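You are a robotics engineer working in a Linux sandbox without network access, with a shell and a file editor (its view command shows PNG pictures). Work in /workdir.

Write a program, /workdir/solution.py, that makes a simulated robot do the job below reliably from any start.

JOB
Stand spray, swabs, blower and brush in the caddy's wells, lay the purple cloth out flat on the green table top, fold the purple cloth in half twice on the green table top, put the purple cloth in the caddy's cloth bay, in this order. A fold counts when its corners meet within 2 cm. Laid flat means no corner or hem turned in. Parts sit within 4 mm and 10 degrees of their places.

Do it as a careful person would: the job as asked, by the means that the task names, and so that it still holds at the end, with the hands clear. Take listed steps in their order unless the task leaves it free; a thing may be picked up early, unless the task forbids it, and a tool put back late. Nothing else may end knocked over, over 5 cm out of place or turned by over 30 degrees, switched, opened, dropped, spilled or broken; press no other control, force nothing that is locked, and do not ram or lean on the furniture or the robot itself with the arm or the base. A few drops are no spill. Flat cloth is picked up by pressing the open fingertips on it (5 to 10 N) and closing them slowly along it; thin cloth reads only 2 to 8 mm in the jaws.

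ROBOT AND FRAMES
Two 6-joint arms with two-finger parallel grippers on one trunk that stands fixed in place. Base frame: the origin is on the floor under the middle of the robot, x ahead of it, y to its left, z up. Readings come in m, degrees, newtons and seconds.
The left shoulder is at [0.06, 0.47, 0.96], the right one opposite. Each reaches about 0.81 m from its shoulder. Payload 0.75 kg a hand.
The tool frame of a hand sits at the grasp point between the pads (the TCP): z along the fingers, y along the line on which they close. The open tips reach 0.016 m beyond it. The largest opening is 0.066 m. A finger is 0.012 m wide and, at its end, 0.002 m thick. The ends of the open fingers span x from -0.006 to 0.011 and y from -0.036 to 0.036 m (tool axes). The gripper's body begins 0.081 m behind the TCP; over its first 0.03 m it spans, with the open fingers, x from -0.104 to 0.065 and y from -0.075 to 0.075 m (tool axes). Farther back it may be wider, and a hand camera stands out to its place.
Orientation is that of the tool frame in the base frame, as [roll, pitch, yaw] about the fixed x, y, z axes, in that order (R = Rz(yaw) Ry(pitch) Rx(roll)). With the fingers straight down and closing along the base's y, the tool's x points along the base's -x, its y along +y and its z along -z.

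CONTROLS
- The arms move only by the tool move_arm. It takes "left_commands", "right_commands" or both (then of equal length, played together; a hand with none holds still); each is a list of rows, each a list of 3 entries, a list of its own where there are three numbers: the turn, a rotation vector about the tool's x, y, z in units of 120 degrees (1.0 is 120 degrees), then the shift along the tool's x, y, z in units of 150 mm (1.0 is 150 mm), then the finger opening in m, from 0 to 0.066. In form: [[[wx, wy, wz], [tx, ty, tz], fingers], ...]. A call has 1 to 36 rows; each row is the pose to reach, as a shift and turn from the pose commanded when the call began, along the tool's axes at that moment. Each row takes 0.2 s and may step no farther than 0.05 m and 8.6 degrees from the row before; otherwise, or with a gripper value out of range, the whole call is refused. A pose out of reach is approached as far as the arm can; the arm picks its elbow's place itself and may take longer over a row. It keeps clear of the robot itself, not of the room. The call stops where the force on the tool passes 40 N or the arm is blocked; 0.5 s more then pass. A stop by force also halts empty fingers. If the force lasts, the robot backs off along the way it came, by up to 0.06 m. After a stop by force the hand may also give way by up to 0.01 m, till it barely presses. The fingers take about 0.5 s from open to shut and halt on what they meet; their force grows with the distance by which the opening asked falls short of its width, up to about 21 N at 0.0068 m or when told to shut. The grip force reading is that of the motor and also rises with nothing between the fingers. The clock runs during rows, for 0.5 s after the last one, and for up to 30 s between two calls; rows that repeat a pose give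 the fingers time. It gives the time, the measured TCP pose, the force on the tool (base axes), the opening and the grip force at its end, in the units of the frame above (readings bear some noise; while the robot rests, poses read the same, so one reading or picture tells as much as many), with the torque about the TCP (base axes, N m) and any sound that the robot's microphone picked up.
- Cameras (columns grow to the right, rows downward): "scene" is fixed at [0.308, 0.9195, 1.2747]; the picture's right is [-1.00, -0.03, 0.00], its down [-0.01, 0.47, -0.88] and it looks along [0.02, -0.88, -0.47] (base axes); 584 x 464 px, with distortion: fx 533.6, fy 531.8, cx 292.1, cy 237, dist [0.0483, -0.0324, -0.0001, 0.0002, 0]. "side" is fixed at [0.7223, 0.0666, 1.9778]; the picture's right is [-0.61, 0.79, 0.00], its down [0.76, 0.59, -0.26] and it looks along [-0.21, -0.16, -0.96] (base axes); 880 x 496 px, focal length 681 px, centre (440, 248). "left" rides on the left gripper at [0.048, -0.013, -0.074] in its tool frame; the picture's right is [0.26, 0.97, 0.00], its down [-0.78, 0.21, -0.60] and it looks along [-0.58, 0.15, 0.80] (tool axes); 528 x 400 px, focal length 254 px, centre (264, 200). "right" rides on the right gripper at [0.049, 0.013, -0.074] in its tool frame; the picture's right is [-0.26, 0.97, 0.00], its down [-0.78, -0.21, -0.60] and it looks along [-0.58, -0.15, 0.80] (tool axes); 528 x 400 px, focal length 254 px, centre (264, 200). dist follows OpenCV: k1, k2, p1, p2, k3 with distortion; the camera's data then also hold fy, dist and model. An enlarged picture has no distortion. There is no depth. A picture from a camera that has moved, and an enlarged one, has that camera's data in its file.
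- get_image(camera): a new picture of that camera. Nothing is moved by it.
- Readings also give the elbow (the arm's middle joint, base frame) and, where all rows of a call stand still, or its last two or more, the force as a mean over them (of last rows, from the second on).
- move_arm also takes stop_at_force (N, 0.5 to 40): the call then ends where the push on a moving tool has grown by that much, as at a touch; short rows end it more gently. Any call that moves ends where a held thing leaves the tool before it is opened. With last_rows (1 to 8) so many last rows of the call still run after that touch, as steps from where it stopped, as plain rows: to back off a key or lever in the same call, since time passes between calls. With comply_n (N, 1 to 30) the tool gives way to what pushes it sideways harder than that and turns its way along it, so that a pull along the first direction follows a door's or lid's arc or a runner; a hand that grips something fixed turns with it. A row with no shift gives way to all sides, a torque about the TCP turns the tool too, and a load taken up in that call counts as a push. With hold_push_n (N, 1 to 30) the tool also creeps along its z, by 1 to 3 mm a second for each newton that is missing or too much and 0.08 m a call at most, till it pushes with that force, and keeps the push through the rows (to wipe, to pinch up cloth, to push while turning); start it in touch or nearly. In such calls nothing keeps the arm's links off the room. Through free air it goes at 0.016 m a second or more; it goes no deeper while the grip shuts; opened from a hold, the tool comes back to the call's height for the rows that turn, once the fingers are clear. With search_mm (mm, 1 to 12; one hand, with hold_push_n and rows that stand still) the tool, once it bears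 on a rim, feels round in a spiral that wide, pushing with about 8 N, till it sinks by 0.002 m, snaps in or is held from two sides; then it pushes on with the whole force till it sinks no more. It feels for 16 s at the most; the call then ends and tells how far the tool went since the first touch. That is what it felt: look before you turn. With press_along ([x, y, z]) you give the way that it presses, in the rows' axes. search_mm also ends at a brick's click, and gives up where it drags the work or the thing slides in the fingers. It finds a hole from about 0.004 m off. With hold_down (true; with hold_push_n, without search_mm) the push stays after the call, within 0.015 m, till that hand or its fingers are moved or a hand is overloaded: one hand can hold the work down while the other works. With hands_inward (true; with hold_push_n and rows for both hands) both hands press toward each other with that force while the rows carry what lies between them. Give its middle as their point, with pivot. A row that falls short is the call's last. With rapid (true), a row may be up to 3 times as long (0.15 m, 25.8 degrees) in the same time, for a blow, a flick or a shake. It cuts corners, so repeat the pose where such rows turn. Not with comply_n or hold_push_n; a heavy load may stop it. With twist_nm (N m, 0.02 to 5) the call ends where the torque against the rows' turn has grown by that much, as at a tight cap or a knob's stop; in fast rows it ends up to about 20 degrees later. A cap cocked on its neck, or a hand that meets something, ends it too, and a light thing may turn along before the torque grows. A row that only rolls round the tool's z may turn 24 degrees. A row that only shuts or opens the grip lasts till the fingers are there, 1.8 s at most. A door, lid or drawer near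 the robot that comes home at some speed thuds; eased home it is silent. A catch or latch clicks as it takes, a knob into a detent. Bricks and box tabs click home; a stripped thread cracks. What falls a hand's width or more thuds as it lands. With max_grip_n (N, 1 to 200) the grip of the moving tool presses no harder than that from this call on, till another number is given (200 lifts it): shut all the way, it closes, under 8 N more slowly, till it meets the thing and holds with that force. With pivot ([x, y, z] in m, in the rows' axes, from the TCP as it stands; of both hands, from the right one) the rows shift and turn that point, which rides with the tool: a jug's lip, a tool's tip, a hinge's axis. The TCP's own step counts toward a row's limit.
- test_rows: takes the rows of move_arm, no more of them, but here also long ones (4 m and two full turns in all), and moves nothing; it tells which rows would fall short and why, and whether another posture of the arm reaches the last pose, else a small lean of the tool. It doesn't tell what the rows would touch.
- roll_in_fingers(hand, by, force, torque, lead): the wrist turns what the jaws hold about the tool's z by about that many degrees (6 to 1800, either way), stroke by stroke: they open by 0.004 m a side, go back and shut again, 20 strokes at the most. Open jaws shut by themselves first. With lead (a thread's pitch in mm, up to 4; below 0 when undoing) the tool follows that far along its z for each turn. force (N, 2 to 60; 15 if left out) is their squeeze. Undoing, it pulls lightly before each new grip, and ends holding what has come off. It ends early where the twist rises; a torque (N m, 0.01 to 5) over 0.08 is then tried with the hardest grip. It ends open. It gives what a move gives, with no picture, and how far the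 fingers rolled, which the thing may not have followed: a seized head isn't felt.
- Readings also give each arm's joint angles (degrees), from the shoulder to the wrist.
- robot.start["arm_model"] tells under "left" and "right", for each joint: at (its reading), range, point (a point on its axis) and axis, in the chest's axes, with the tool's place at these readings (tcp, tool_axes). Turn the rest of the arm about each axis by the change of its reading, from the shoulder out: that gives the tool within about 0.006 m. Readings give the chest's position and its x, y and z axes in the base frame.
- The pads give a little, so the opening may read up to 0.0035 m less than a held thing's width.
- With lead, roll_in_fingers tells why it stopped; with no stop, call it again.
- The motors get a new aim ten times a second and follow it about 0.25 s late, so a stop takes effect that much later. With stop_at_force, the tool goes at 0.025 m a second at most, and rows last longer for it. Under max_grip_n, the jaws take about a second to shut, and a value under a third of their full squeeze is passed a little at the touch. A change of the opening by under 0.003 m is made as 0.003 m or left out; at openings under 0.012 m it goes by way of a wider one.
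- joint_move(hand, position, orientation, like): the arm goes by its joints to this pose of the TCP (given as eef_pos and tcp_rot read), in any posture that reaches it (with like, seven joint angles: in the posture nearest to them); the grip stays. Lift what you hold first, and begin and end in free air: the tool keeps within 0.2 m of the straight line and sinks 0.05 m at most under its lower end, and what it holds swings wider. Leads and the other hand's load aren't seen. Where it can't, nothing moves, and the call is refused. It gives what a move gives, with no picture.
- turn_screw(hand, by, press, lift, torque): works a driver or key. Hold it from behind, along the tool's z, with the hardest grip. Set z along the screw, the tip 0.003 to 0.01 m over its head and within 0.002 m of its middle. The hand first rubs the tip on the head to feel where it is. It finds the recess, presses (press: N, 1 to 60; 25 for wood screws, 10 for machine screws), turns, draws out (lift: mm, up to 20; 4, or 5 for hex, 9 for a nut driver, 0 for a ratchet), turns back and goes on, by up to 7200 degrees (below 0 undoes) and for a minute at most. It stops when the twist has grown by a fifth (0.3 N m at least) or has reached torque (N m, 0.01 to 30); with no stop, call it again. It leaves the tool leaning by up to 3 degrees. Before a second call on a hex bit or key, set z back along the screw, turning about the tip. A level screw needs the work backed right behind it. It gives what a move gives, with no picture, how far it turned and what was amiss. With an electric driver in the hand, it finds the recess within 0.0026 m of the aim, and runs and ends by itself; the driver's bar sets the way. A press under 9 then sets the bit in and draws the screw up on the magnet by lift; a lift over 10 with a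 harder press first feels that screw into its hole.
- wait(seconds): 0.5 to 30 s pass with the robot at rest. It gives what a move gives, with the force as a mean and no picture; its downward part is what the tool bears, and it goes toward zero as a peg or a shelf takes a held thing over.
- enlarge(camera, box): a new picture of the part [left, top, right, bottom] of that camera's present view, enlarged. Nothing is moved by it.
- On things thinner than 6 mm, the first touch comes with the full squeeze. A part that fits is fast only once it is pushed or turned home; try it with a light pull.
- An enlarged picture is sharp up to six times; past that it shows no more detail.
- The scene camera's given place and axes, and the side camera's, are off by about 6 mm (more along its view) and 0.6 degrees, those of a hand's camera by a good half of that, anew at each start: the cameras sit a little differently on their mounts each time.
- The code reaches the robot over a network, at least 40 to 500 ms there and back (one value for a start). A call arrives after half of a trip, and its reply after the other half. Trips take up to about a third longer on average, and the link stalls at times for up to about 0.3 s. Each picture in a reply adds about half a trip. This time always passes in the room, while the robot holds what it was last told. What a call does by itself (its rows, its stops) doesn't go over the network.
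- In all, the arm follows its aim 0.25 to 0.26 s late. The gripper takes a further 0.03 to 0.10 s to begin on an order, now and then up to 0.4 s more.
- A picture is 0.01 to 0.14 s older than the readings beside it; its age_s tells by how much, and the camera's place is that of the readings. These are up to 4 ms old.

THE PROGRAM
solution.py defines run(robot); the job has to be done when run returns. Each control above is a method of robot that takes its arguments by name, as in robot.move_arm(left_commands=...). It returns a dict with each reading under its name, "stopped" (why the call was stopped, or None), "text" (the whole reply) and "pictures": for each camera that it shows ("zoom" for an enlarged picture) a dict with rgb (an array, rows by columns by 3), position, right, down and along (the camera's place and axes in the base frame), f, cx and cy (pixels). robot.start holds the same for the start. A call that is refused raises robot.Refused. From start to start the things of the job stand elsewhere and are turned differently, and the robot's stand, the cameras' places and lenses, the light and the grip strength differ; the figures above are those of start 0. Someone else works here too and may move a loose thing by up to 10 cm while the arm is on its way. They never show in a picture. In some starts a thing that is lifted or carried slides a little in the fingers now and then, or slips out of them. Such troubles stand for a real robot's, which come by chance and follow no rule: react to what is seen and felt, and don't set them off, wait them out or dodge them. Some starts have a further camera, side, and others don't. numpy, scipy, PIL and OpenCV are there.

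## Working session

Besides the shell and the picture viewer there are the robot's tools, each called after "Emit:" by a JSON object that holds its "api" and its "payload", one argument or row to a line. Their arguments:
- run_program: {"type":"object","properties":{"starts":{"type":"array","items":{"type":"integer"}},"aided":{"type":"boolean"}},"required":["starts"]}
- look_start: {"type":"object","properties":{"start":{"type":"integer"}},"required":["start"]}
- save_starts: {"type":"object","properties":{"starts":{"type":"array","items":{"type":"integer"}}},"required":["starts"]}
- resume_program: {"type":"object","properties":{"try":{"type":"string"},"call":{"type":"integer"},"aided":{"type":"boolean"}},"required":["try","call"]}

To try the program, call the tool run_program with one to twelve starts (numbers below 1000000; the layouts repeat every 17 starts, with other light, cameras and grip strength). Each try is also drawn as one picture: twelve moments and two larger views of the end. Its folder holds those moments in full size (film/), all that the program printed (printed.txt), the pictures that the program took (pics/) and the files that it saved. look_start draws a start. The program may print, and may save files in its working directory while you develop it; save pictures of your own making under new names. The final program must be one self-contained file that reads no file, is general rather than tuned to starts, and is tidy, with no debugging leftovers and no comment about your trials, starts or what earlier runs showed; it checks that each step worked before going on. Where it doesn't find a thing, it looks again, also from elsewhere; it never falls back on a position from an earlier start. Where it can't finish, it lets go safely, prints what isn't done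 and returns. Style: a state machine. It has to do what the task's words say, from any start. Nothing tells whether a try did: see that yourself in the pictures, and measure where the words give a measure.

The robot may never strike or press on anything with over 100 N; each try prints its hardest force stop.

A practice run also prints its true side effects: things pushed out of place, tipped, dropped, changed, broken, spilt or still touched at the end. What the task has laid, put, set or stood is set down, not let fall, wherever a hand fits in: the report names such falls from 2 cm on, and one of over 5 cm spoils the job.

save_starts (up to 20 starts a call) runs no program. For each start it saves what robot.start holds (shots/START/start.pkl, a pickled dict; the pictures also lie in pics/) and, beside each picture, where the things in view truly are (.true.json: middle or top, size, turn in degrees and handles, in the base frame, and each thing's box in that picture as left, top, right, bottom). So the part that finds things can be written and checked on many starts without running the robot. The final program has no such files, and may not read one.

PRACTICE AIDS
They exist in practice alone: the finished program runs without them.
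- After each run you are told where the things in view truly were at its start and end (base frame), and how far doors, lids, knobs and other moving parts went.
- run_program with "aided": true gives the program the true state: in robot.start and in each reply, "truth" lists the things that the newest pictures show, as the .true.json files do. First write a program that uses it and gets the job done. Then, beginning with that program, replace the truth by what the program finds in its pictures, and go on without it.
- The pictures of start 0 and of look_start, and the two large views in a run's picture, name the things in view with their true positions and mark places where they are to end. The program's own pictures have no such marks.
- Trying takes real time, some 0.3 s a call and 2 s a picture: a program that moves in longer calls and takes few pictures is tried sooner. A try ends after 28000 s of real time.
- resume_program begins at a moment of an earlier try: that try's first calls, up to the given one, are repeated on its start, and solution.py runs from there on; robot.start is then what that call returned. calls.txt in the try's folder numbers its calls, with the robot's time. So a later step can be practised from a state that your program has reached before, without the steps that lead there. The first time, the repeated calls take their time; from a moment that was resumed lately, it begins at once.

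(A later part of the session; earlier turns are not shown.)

```bash
cd /workdir && cat exp/q0.py exp/q3.py exp/T.py exp/full.py exp/res.py src/dev.py; awk '/^class Folder/,/^class Job/' runs/066_start11/solution.py
```

```text
def q_setup(robot):
    robot=Spy(robot); site=dev_site(robot); DEV.t0=_time.time()
    for n in SHAPES: site.things[n]=Thing(n,site.caddy.well(n,Caddy.FLOOR_Z))
    H=ClothHands(site); F=Folder(Spreader(H)); robot.get_image(camera='scene')
    C=DEV.mine(site,DEV.truth['purple cloth']['own_corners'])
    return robot,site,H,F,C
def q_true(site):
    return (DEV.mine(site,DEV.truth['purple cloth']['own_corners'])*1e3-[0,0,740]).round().astype(int).tolist()
def q_close(site,hand,tag,r=.045):
    a=site.arms[hand]; t=a.pose.tip
    v=site.look(hand,t+np.array([[r,r,0],[-r,-r,0],[r,-r,0],[-r,r,0]])*.75)
    DEV.save(tag,np.clip(v.rgb*1.4,0,255)); print('  ',tag,'w %.4f'%a.width,(t*1e3-[0,0,740]).round(1),'slope %.3f'%a.pose.R[2,1],a.force,q_true(site))
def run(robot):
    robot,site,H,F,C=q_setup(robot); print(T,q_true(site)); S=F.spreader
    sh=Sheet.__new__(Sheet); sh.corners=DEV.mine(site,np.array([[.623,-.148,0],[.617,.003,0],[.302,-.008,0],[.305,-.165,0]]))[:,:2]+(T.get('dx',0),0)
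    gap=T['gap']; poses=F.grips(F.across(sh,1,T.get('insets',(.02,.024))),gap)
    def tell(tag):
        robot.get_image(camera='scene'); D=np.array(q_true(site))-(C*1e3-[0,0,740]).round().astype(int)
        print(tag,'w',[a.width for a in H.arms.values()],'F',[a.squeeze for a in H.arms.values()],'z',[float(round(a.pose.tip[2]*1e3-740,1)) for a in H.arms.values()],'near T/B',D[0],D[3],'far',D[1],D[2],'top',DEV.truth['purple cloth']['top_z'])
    print([(lean_and_yaw(p.R)[1],np.degrees(norm(lean_and_yaw(p.R)[0]))) for p in poses]); H.make_way()
    for hand,pose in zip(HANDS,poses):
        H.touch(hand,pose,gap,H.PUSH,.002); H.even_out(hand,pose.R[2,1],H.PUSH)
    tell('down')
    for w in T['steps']:
        if w=='h': H.hover(*HANDS)
        elif w>.014: H.gather(w)
        else: site.rig.set_fingers(dict.fromkeys(HANDS,w),rows=1)
        tell(w)
        if w in T.get('close',()): q_close(site,'right','w%s'%w,.06)
    H.rise(.02,*HANDS); tell('up2')
    edge,brink,y=S.edge,S.brink,S.lane
    way=[(brink,.17),(brink,.07),(edge+.02,.05),(edge+.07,.045),(edge+.13,.03),(edge+.16,.014)]
    H.holds=lambda hand: True
    F.carry([(np.array([x,y]),-90,h) for x,h in way])
    DEV.snap('end'); C=np.array(q_true(site)); print(C.tolist(),sorted(int(round(norm(a-b))) for a,b in itertools.combinations(C,2)))
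    print('real %.1f'%((_time.time()-DEV.t0)/60))
T=dict(gap=.060,steps=[.046,.032,.018,'h',.012,.006,0],close=(.046,.032,.018,0))
MINUTES=50
def print(*a,**k):
    with open('log.txt','a') as f: _bi.print(*a,file=f)
def dev_job(robot):
    robot=Spy(robot); DEV.attach(robot); DEV.t0=_time.time(); DEV.deadline=DEV.t0+60*MINUTES; DEV.trail=[]
    DEV.fixed={c:dict({k:v for k,v in p.items() if k!='rgb'},shape=p['rgb'].shape[:2]) for c,p in robot.start['pictures'].items()}
    return robot,Job(robot)
def dev_state_hook(job,state):
    site=job.site
    if site.table is not None:
        DEV.centre=np.array([(site.table.low[0]+site.table.high[0])/2-.03,site.caddy.pose.p[1]-.36,.74])
        if state.__name__=='inspect' and 'inspect' not in DEV.trail: DEV.keep('state',dev_state(site))
    DEV.trail.append(state.__name__)
    print(state.__name__,job.name or '','call',DEV.calls,'t',DEV.time,'real %.1f'%((_time.time()-DEV.t0)/60))
DEV.state=dev_state_hook
def run(robot):
    robot,job=dev_job(robot); end='done'
    try: job.run(job.survey)
    except GiveUp as e: end='GIVEUP %s'%e
    except TimeUp: end='TIMEUP'
    except Exception: end='CRASH'; print(_tb.format_exc())
    cloth=[s for s in DEV.trail if s in('spread','smooth','fold','stow','recover','fetch','give_up')]
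    _bi.print(end,len(job.stocker.seated),' '.join(cloth),'calls',DEV.calls,'real %.0f'%((_time.time()-DEV.t0)/60)); print('END',end)
# resumed job: FOLDS = folds done so far, STEPS = how many states to run
def dev_resume(robot,folds,steps):
    robot=Spy(robot); site=dev_site(robot); DEV.t0=_time.time(); DEV.trail=['inspect']
    job=Job.__new__(Job); Job.__init__.__globals__['Site'],keep=(lambda rig:site),Site
    Job.__init__.__globals__['Rig'],keep2=(lambda r:None),Rig
    job.__init__(robot); Job.__init__.__globals__['Site']=keep; Job.__init__.__globals__['Rig']=keep2
    for n in SHAPES: site.things[n]=Thing(n,site.caddy.well(n,Caddy.FLOOR_Z)); job.stocker.seated.append(n)
    DEV.job=job; job.folds=folds; robot.get_image(camera='scene'); job.hands.middle=DEV.mine(site,DEV.truth['purple cloth']['centre'])[:2]
    def hook(job,state):
        DEV.trail.append(state.__name__)
        if len(DEV.trail)>steps+1: raise TimeUp()
        print(state.__name__,'call',DEV.calls,'real %.1f'%((_time.time()-DEV.t0)/60))
    DEV.state=hook
    try: job.run(job.inspect)
    except TimeUp: pass
import time as _time, builtins as _bi, traceback as _tb
class TimeUp(BaseException): pass
import pickle as _pickle, base64 as _b64, zlib as _zlib
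np.set_printoptions(precision=4, suppress=True, linewidth=220)
class _Dev:
    def __init__(s): s.calls=0; s.time=0; s.truth={}; s.n=0; s.log=[]; s.t=0
    def attach(s, robot):
        s.robot=robot; s.fixed=None
        for t in robot.start.get('truth',[]): s.truth[t['name']]=t
    def show(s,*a): print(*a, flush=True)
    def snap(s, tag, cam='side', centre=None, half=0.33):
        p=s.fixed.get(cam)
        if p is None: return
        v=View(dict(p,rgb=np.zeros((1,1,3),'u1'))); H,W=p['shape']
        c=np.array(centre if centre is not None else s.centre)
        q=v.project(np.array([c+[a*half*.75,b*half*.75,z] for a in(-1,1) for b in(-1,1) for z in ((0,) if cam=='side' else (0,.3))]))
        lo=np.clip(q.min(0),0,[W,H]); hi=np.clip(q.max(0),0,[W,H])
        r=s.robot.enlarge(camera=cam,box=[int(lo[0]),int(lo[1]),int(hi[0]),int(hi[1])])
        for t in r.get('truth',[]): s.truth[t['name']]=t
        z=View(r['pictures']['zoom']); im=z.rgb
        if cam=='side':
            g=np.linspace(half,-half,440); im=z.sample(im,np.stack(np.broadcast_arrays(c[0]+g[:,None],c[1]+g[None],.745),-1))
        else: im=cv2.resize(im,(556,440))
        s.save(tag,im)
        t=s.truth.get('purple cloth')
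        if t and 'truth' in r: print('  snap',s.n-1,tag,np.array(t['own_corners']).tolist(),t['lies_open'],t['top_z'],{k:v for k,v in t.items() if k not in('name','centre','corners','top_z','own_corners','lies_open','box')})
    def save(s,tag,im):
        cv2.imwrite('d%03d_%s.png'%(s.n,tag),np.clip(im,0,255).astype('u1')[...,::-1] if im.ndim==3 else np.clip(im,0,255).astype('u1')); s.n+=1
    def view(s,tag,v,**extra):
        d=dict(png=cv2.imencode('.png',v.rgb)[1],p=v.pose.p,R=v.pose.R,f=v.f,centre=v.centre,hidden=np.packbits(v.hidden),truth=dict(s.truth),**extra)
        if hasattr(v,'hand'): d.update(hp=v.hand.p,hR=v.hand.R,q=v.q,width=v.width,arm=v.arm.name,rp=v.read.p,rR=v.read.R,balance=getattr(v,'balance',None))
        s.t+=1; s.keep('v%03d_%s'%(s.t,tag),d)
    def keep(s,name,obj):
        open(name+'.pkl','wb').write(_pickle.dumps(obj))
DEV=_Dev()
def dev_state(site):
    st=site.rig.robot.start if not hasattr(site,'start0') else site.start0
    st0={k:v for k,v in st.items() if k not in('pictures','text')}; st0['pictures']={c:dict({k:v for k,v in p.items() if k!='rgb'},shape=p['rgb'].shape[:2] if 'shape' not in p else p['shape'],rgb=np.zeros((1,1,3),'u1')) for c,p in st['pictures'].items()}
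    return dict(start=st0,errors={h:a.errors for h,a in site.arms.items()},caddy=site.caddy.place,table=(site.table.low,site.table.high),fingers={h:np.packbits(m) for h,m in site.fingers.items()},balance=site.balance)
def dev_site(robot):
    """A surveyed Site: from the embedded state when resuming, else by surveying."""
    DEV.attach(robot)
    if STATE is None or robot.start.get('time_s',1)==0:
        DEV.fixed={c:dict({k:v for k,v in p.items() if k!='rgb'},shape=p['rgb'].shape[:2]) for c,p in robot.start['pictures'].items()}
        site=Site(Rig(robot)); site.survey(); DEV.keep('state',dev_state(site))
    else:
        here=np.array(robot.get_image(camera='scene')['pictures']['scene']['position']); now=robot.start
        S=min(_pickle.loads(_zlib.decompress(_b64.b64decode(STATE))),key=lambda S:norm(S['start']['pictures']['scene']['position']-here))
        for h in HANDS: S['start']['pictures'][h]['rgb']=np.zeros((400,528,3),'u1')
        class _R: start=S['start']
        rig=Rig(_R); rig.robot=robot
        if 'left_eef_pos' not in now: now=robot.wait(seconds=.5)
        rig.note(now); site=Site(rig); site.start0=S['start']; DEV.fixed=S['start']['pictures']
        for h,a in rig.arms.items():
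            a.errors=S['errors'][h]; a.aim=a.read; a.opening=OPEN if a.width>.06 else (0.0 if now[h+'_finger_force']>3 or a.width<.008 else a.width)
            site.fingers[h]=np.unpackbits(S['fingers'][h])[:400*528].reshape(400,528)>0
        site.balance=S.get('balance',site.balance); site.caddy=Caddy(*S['caddy']); site.table=Table.__new__(Table); site.table.low,site.table.high=S['table']; DEV.keep('state',S)
    DEV.centre=np.array([(site.table.low[0]+site.table.high[0])/2-.03,site.caddy.pose.p[1]-.44,.74])
    return site
def load_view(path):
    d=_pickle.load(open(path,'rb')); v=View.__new__(View); v.rgb=cv2.imdecode(d['png'],1); v.pose=Pose(d['p'],d['R']); v.f=d['f']; v.centre=d['centre']
    H,W=v.rgb.shape[:2]; v.hidden=np.unpackbits(d['hidden'])[:H*W].reshape(H,W)>0; v.d=d
    v.balance=d.get('balance'); v.balance=np.ones(3,'f') if v.balance is None else v.balance; v.paints=None
    if 'hp' in d: v.hand=Pose(d['hp'],d['hR']); v.q=d['q']; v.width=d['width']; v.read=Pose(d['rp'],d['rR'])
    return v
def dev_foot(tag,fp,site=None,marks=(),size=440):
    im=np.clip(np.where(fp.seen[0][...,None],fp.pictures[0],np.where(fp.seen[-1][...,None],fp.pictures[-1],fp.pictures[len(fp.pictures)//2]))*1.25,0,255).astype('u1').copy()
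    px=lambda p:tuple(np.round((np.asarray(p)[:2]-fp.origin)/fp.cell).astype(int))
    if fp.found:
        for p,b in list(zip(fp.outline,fp.blur))[::2]: cv2.circle(im,px(p),1,(255,255,255) if b<.003 else (255,128,0) if b<.006 else (255,0,0),-1)
    if site is not None and 'purple cloth' in DEV.truth:
        for p in DEV.mine(site,DEV.truth['purple cloth']['own_corners']): cv2.circle(im,px(p),5,(255,255,0),1)
    for a,b in marks: cv2.arrowedLine(im,px(a),px(b),(0,255,255),2,tipLength=.1)
    im=np.ascontiguousarray(im.transpose(1,0,2)[::-1,::-1]); n=im.shape[0]
    for c in (fp.corners if fp.found else []):
        q=n-1-np.array(px(c.tip))[::-1]; cv2.putText(im,'%d'%(c.quality*100),tuple(int(t) for t in q-[6,4]),0,.5,(255,40,40),2 if c.quality>.2 else 1)
    DEV.save(tag,cv2.resize(im,(size,size),interpolation=cv2.INTER_AREA))
def _mine(site,p):
    if 'yellow cleaning caddy' in DEV.truth: c=DEV.truth['yellow cleaning caddy']['centre']
    else: c=np.round((site.caddy.place[:2]-[0,.04])/.05)*.05+[0,.04]
    return site.caddy.pose.point(np.array(p)-[c[0],c[1],.74])
DEV.mine=_mine; DEV.foot=dev_foot
TN={'spray':'blue spray bottle','swabs':'white swab pot','blower':'red dust blower','brush':'dusting brush'}
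class Spy:
    def __init__(s,r): s.r=r; s.start=r.start; s.Refused=r.Refused; s.n=0
    def __getattr__(s,n):
        f=getattr(s.r,n)
        def g(**k):
            if _time.time()>getattr(DEV,'deadline',1e18): raise TimeUp()
            o=f(**k); s.n+=1; DEV.calls=s.n
            if isinstance(o,dict):
                for t in o.get('truth',[]) or []: DEV.truth[t['name']]=t
                DEV.time=o.get('time_s',getattr(DEV,'time',0))
                snd=[l for l in o.get('text','').splitlines() if 'sound' in l or 'heard' in l]
                if o.get('stopped') or snd: print('   !!',n,str(o.get('stopped'))[:110],snd)
            return o
        return g
def _things(site,names):
    o=[]
    for n in names:
        t=DEV.truth.get(TN[n]); th=site.things[n]
        o.append('%s %.2f %s'%(n,th.fit,((th.along(th.shape.height/2)-DEV.mine(site,t['centre']))*1e3).round().astype(int) if t else th.foot.round(3)))
    print('   notice',' | '.join(o))
def _offset(n):
    t=DEV.truth.get(TN[n]); c=DEV.truth.get('yellow cleaning caddy')
    if not t or not c: return ''
    w=Caddy(*c['centre'][:2],np.radians(c['yaw']+90)).well(n)
    return 'true %s %s'%(((np.array(t['centre'])-[0,0,SHAPES[n].height/2]-w)*1e3).round().astype(int),t['tilt'])
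DEV.things=_things; DEV.offset=_offset

def _scanned(site,fp,views,tag='scan'):
    for v in views: DEV.view(tag,v,caddy=site.caddy.place,table=(site.table.low,site.table.high))
    t=DEV.truth.get('purple cloth'); DEV.foot(tag,fp,site)
    if not fp.found: print('   scan: nothing'); return
    print('   %s d%03d area %.2f'%(tag,DEV.n-1,fp.area/CLOTH_SIDE**2),'' if not len(fp.unseen) else 'PART%d'%len(fp.unseen),*([] if not t else ['open',t['lies_open'],(DEV.mine(site,t['own_corners'])*1e3-[0,0,740]).round().astype(int).tolist()]))
def _which(site,c):
    t=DEV.truth.get('purple cloth')
    if not t: return 'q%.2f'%c.quality
    d=np.linalg.norm(DEV.mine(site,t['own_corners'])[:,:2]-c.tip,axis=1); return '#%d+%d q%.2f'%(d.argmin(),d.min()*1e3,c.quality)
DEV.scanned=_scanned; DEV.which=_which

def _sheet(site,s):
    t=DEV.truth.get('purple cloth'); r=lambda a:(np.array(a)*1e3).round().astype(int).tolist()
    if s.fill>.85 and s.sides.min()>.12: print('     sheet',r(s.sides),'fill %.2f'%s.fill,'lacks',r(s.lacks),'raised',r(s.raised),'at',r(s.corners[s.corners.sum(1).argmin()]),*([] if not t else ['pairs',sorted(r([norm(np.subtract(a,b)) for a,b in itertools.combinations(t['own_corners'],2)]))]))
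def _way(F,way):
    if not getattr(DEV,'ways',0): return
    for pair in way: print('     ',*['%s y%4.0f l%3.0f %s%s'%((p.tip*1e3-[0,0,740]).round().astype(int),lean_and_yaw(p.R)[1],np.degrees(norm(lean_and_yaw(p.R)[0])),'' if F.hands.clear(p,0.) else 'HIT',''if F.site.allows(h,p,opening=0.,margin=1.4) else 'FAR') for h,p in zip(HANDS,pair)],'' if F.hands.apart(*pair) else 'CLASH')
DEV.sheet=_sheet; DEV.way=_way
class Folder:
    """Folds the cloth: lifts it by its middle line, so that the halves hang alike, and draws it onto the table."""

    OUTSIDE = 0.008     # how far beyond an edge the outer fingertip starts
    AROUND = 0.05       # the opening with which an edge is taken
    WIDE = 0.064        # the opening with which two layers are pinched
    HIGH = 0.17         # how high the hands hold a hanging half
    DESCENT = ((0.18, 0.16), (0.15, 0.125), (0.1, 0.08), (0.04, 0.035), (0.0, 0.014))   # way left, and height

    def __init__(self, spreader):
        self.spreader, self.hands, self.site, self.arms = spreader, spreader.hands, spreader.site, spreader.arms

    # ---- where to take hold

    def grips(self, places, gap, turning=0, tilt=0):
        """For each hand a pose on the table, with the jaws across the line between the places; or None."""
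        line, choices = heading(places[1] - places[0]), []
        for hand, place in zip(HANDS, places):
            wrists = {yaw: wrap(yaw - self.arms[hand].bearing(place)) for yaw in (line, line + 180)}
            options = [((wrist / 300) ** 2 + (lean / 60) ** 2, turn(at(np.radians(tilt) * direction(line), 0)) @ hand_axes(yaw, lean))
                       for yaw, wrist in wrists.items() if max(abs(wrist), abs(wrist + turning)) < 145
                       for lean in self.hands.LEANS]
            choices.append([(cost, tip_pose(at(place, TABLE_Z), R)) for cost, R in options
                            if self.hands.can_press(hand, [place], R, gap)])
            if not choices[-1]:
                return None
        pairs = sorted(itertools.product(*choices), key=lambda pair: pair[0][0] + pair[1][0])
        return next(((a, b) for (_, a), (_, b) in pairs
                     if self.hands.apart(a, b) and self.hands.apart(a, b.shifted(0.04 * UP))), None)

    @staticmethod
    def across(sheet, side, insets):
        """Two places on the line from the middle of a side to the middle of the opposite one."""
        a, b = sheet.on_side(side), sheet.on_side(side + 2)
        return np.array([a + insets[0] * unit(b - a), b + insets[1] * unit(a - b)])

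    def first_grips(self, sheet, shift=0):
        for side in sheet.side_facing(direction(100)), sheet.side_facing(direction(190)):
            places = self.across(sheet, side, (0.016, 0.016)) + shift
            poses = self.grips(places, self.hands.GAP, wrap(-heading(places[1] - places[0])))
            if poses:
                return poses
        return None

    def around(self, hand, point, inward, layers):
        """Poses with one fingertip on the table beyond a point of an edge, and the other on the layers."""
        place = point + (self.AROUND / 2 - self.OUTSIDE) * inward
        tilt = turn(0.001 * layers / self.AROUND * np.cross(at(inward, 0), UP))
        yaws = sorted((abs(wrap(yaw - self.arms[hand].bearing(place))), yaw) for yaw in heading(inward) + np.array([90, -90]))
        for (wrist, yaw), lean in itertools.product(yaws, self.hands.LEANS):
            R = tilt @ hand_axes(yaw, lean)
            if wrist < 145 and self.hands.can_press(hand, [place], R, self.AROUND):
                yield tip_pose(at(place, TABLE_Z), R)

    def second_grips(self, sheet, shift=0):
        return self.grips(self.across(sheet, sheet.side_facing(direction(90)), (0.02, 0.024)) + shift, self.WIDE)

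    def last_grips(self, sheet, shift=0):
        """Around the far edge, the closed one."""
        side = sheet.side_facing(direction(0))
        a, b = sheet.on_side(side, 0.85) + shift, sheet.on_side(side, 0.15) + shift
        choices = [list(self.around(hand, point, direction(heading(b - a) - 90), 4)) for hand, point in zip(HANDS, (a, b))]
        pairs = sorted(itertools.product(*choices), key=lambda pair: max(pose.R[2, 2] for pose in pair))
        return next(((a, b) for a, b in pairs if self.hands.apart(a, b) and self.hands.apart(a, b.shifted(0.04 * UP))), None)

    def slide_for(self, sheet, grips):
        """The slide that brings the grips within reach; it takes the cloth over the table's edge only if it must."""
        spreader = self.spreader
        for overhang, gap in itertools.product((-0.01, 0.01, 0.025, 0.045), (0.026, 0.016, 0.04)):
            x = max(spreader.edge - overhang, Site.STAND_X + 0.03) - sheet.outline[:, 0].min()
            beside = sheet.outline[:, 0] + x > self.site.caddy.pose.p[0] - Caddy.HALF[0] - 0.015
            by = np.array([x, spreader.wall - gap - sheet.outline[beside, 1].max()])
            if all(grips(sheet, by + slack) for slack in ((0, 0), (0.004, -0.004), (0, 0.003))):
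                return by
        raise Trouble("the hands cannot both get to the cloth")

    def within_reach(self, sheet, grips):
        """The poses in which to take hold, after sliding the cloth nearer if need be."""
        for _ in range(3):
            poses = grips(sheet)
            if poses:
                return poses
            by = self.slide_for(sheet, grips)
            ahead = min(0.4 * ((sheet.outline - sheet.middle) @ unit(by)).max(), 0.06)
            self.hands.drag(sheet.middle + ahead * unit(by), by)
            sheet = sheet.moved_onto(self.hands.scan(flat=True), by, self.spreader.edge)
            DEV.show("   nearer", by, "misfit %.4f" % sheet.misfit)  # DEV
            if sheet.misfit > 0.008:
                break
        raise Trouble("the cloth could not be slid within reach")

    # ---- drawing it down

    def carry(self, marks, most=45):
        """Takes what both hands hold through marks of (the left hand's place, the heading of their line, height)."""
        a, b = (self.arms[hand].pose.tip[:2] for hand in HANDS)
        axes, span = [steeper(self.arms[hand].pose.R, most) for hand in HANDS], norm(b - a) + 0.004
        marks = [(a, heading(b - a), 0.08), (a, heading(b - a), self.HIGH)] + marks
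        way = [self.hands.both_aloft([at(place + aside * direction(line), TABLE_Z + height) for aside in (0, span)],
                                     [spin(line - heading(b - a)) @ R for R in axes]) for place, line, height in marks]
        DEV.way(self, way)  # DEV
        self.hands.together(way[:2])
        DEV.snap("up", "scene"); DEV.show("   widths", [a.width for a in self.arms.values()])  # DEV
        self.hands.together(way[2:3], rest=8)
        self.hands.together(way[3:])
        DEV.snap("down")  # DEV
        self.hands.release(*HANDS)

    def over_edge(self, y):
        """Marks that let the folded cloth hang before the table and start to draw it over the near edge."""
        edge, brink = self.spreader.edge, self.spreader.brink
        if brink < edge:
            way = ((brink, self.HIGH), (brink, 0.07), (edge + 0.02, 0.05), (edge + 0.07, 0.045))
        else:
            way = ((brink, self.HIGH), (brink, 0.15), (brink + 0.03, 0.11), (brink + 0.075, 0.07))
        return [(np.array([x, y]), -90, height) for x, height in way]

    # ---- the steps

    def fold_once(self, sheet):
        """Leaves a strip that runs away from the robot, its closed edge toward the caddy."""
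        hands = self.hands
        hands.pinch_ridge(self.within_reach(sheet, self.first_grips), hands.GAP)
        a, b = (self.arms[hand].pose.tip[:2] for hand in HANDS)
        goal = np.array([max(self.spreader.edge, Site.STAND_X + 0.07) + 0.03, self.spreader.lane])
        start, line = goal - (0, self.DESCENT[0][0]), heading(b - a)
        self.carry([(a + share * (start - a), line * (1 - share), self.HIGH) for share in (0.25, 0.5, 0.75, 1)]
                   + [(goal - (0, left), 0, height) for left, height in self.DESCENT], most=10)
        hands.middle = goal + (0.14, -0.06)

    def fold_again(self, sheet):
        """Leaves a square by the near edge, its newly closed edge on the far side."""
        hands = self.hands
        hands.pinch_ridge(self.within_reach(sheet, self.second_grips), self.WIDE)
        lane = self.spreader.lane
        marks = self.over_edge(lane)
        end = marks[-1][0] + (0.07 if self.spreader.brink < self.spreader.edge else 0.11, 0)
        self.carry(marks + [(end - (0.03, 0), -90, 0.03), (end, -90, 0.014)])
        hands.middle = end - (0.05, 0.055)

    def stow(self, sheet):
        """Takes the folded cloth by its closed edge and draws it over the caddy's rim into the bay."""
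        hands = self.hands
        hands.pinch_ridge(self.within_reach(sheet, self.last_grips), self.AROUND)
        caddy, aside = self.site.caddy, Caddy.BAY[1] + hands.span() / 2
        way = [(caddy.pose.point([x, aside, 0])[:2], np.degrees(caddy.place[2]) - 90, height)
               for x, height in ((-0.095, 0.06), (-0.02, 0.05), (0.03, 0.035), (0.052, 0.024))]
        self.carry(self.over_edge(way[0][0][1])[:-1] + way, most=10)
        hands.middle = caddy.pose.point([*Caddy.BAY, 0])[:2]


# ------------------------------------------------------------------ the job

class Job:
```

```bash
cd /workdir && ls runs | tail -30 && cat dev/sp.py && cat dev/f2.py | head -40 && for d in runs/077_*; do echo "== $d: $(tail -1 $d/printed.txt | cut -c1-250)"; done
```

```text
065_start11
066_start11
067_start11
068_start11
069_start11
070_start11
071_start11
072_start11
073_start11
074_start11
075_start11
076_start11
077_start17
077_start18
077_start19
077_start20
077_start21
077_start22
077_start23
077_start25
077_start27
077_start29
077_start30
077_start31
078_start11
079_start11
080_start11
081_start11
082_start11
083_start11
import sys,re
for r in sys.argv[1:]:
    out=[]; L=open('runs/%s/log.txt'%r).read(); L=L[L.find('\ninspect'):]
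    for l in L.splitlines():
        m=re.match(r'   scan (d\d+) area ([\d.]+) (\S*) ?open ([\d.]+)',l)
        if m: out.append('[%s %s/%s%s]'%(m[1][2:],m[2][1:] if m[2][0]=='0' else m[2],m[4].lstrip('0'),'P' if m[3] else ''))
        m=re.match(r'   pair (\S+) q(\S+) (\S+) q(\S+) True',l)
        if m: out.append(m[1]+m[3])
        if l.startswith('   shift'): out.append('sh')
        m=re.match(r'   laid (\w+)',l)
        if m: out.append('LAY'+'o'*(m[1]=='True'))
        if l.startswith('   smoothed'): out.append('sm')
        if l.startswith('trouble'): out.append('!'+l[9:60]+'!')
        if re.match('(fold|stow|fetch|check_wells)',l): out.append(l.split()[0].upper())
    print(r[9:],' '.join(out[:60]))
import sys,re,ast,glob,numpy as np
for r in sys.argv[1:]:
    f=glob.glob('runs/%s*/log.txt'%r) or glob.glob('runs/%s*/printed.txt'%r)
    L=open(f[0]).read().splitlines(); on=False; n=0
    idx=[i for i,l in enumerate(L) if l.strip().startswith('corner')]
    for i in idx:
        j=max(k for k in range(i) if L[k].startswith('fold'))
        print('==',r)
        for l in L[j-2:i+14]:
            m=re.match(r'\s*snap \d+ (\w+) (\[\[.*?\]\])',l)
            if m: print('  %-9s'%m[1],(np.array(ast.literal_eval(m[2]))*1e3-[0,0,740]).round().astype(int).tolist())
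            elif 'scan d' in l or l.strip().startswith('corner'): print('  ',l.strip()[:130])
            if l.startswith(('stow','spread','recover')): break
== runs/077_start17: TIMEUP 4 spread spread spread spread spread spread spread spread spread spread spread spread calls 416 real 50
== runs/077_start18: done 3 spread spread spread spread fold fold stow recover recover recover recover recover recover recover recover give_up calls 726 real 42
== runs/077_start19: done 3 recover spread spread spread spread spread fold fold stow recover recover recover recover recover recover recover recover give_up calls 770 real 43
== runs/077_start20: done 4 spread spread fold fold stow calls 402 real 30
== runs/077_start21: TIMEUP 4 spread spread spread spread fold fold stow fetch spread spread spread calls 491 real 50
== runs/077_start22: done 4 spread spread spread spread spread spread fold fold stow calls 480 real 46
== runs/077_start23: TIMEUP 4 spread spread spread spread spread spread spread smooth spread spread smooth smooth spread calls 476 real 50
== runs/077_start25: TIMEUP 4 recover spread spread spread spread spread spread spread spread spread recover spread calls 486 real 50
== runs/077_start27: TIMEUP 4 spread spread spread spread recover spread spread spread spread spread recover spread spread spread calls 424 real 50
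== runs/077_start29: TIMEUP 4 spread spread smooth fold fold spread recover spread spread spread spread spread smooth smooth calls 529 real 50
== runs/077_start30: TIMEUP 4 spread spread spread spread spread spread spread spread spread spread spread spread calls 455 real 50
== runs/077_start31: TIMEUP 4 spread spread smooth spread recover smooth spread smooth spread spread spread smooth smooth fold fold stow calls 536 real 50
```

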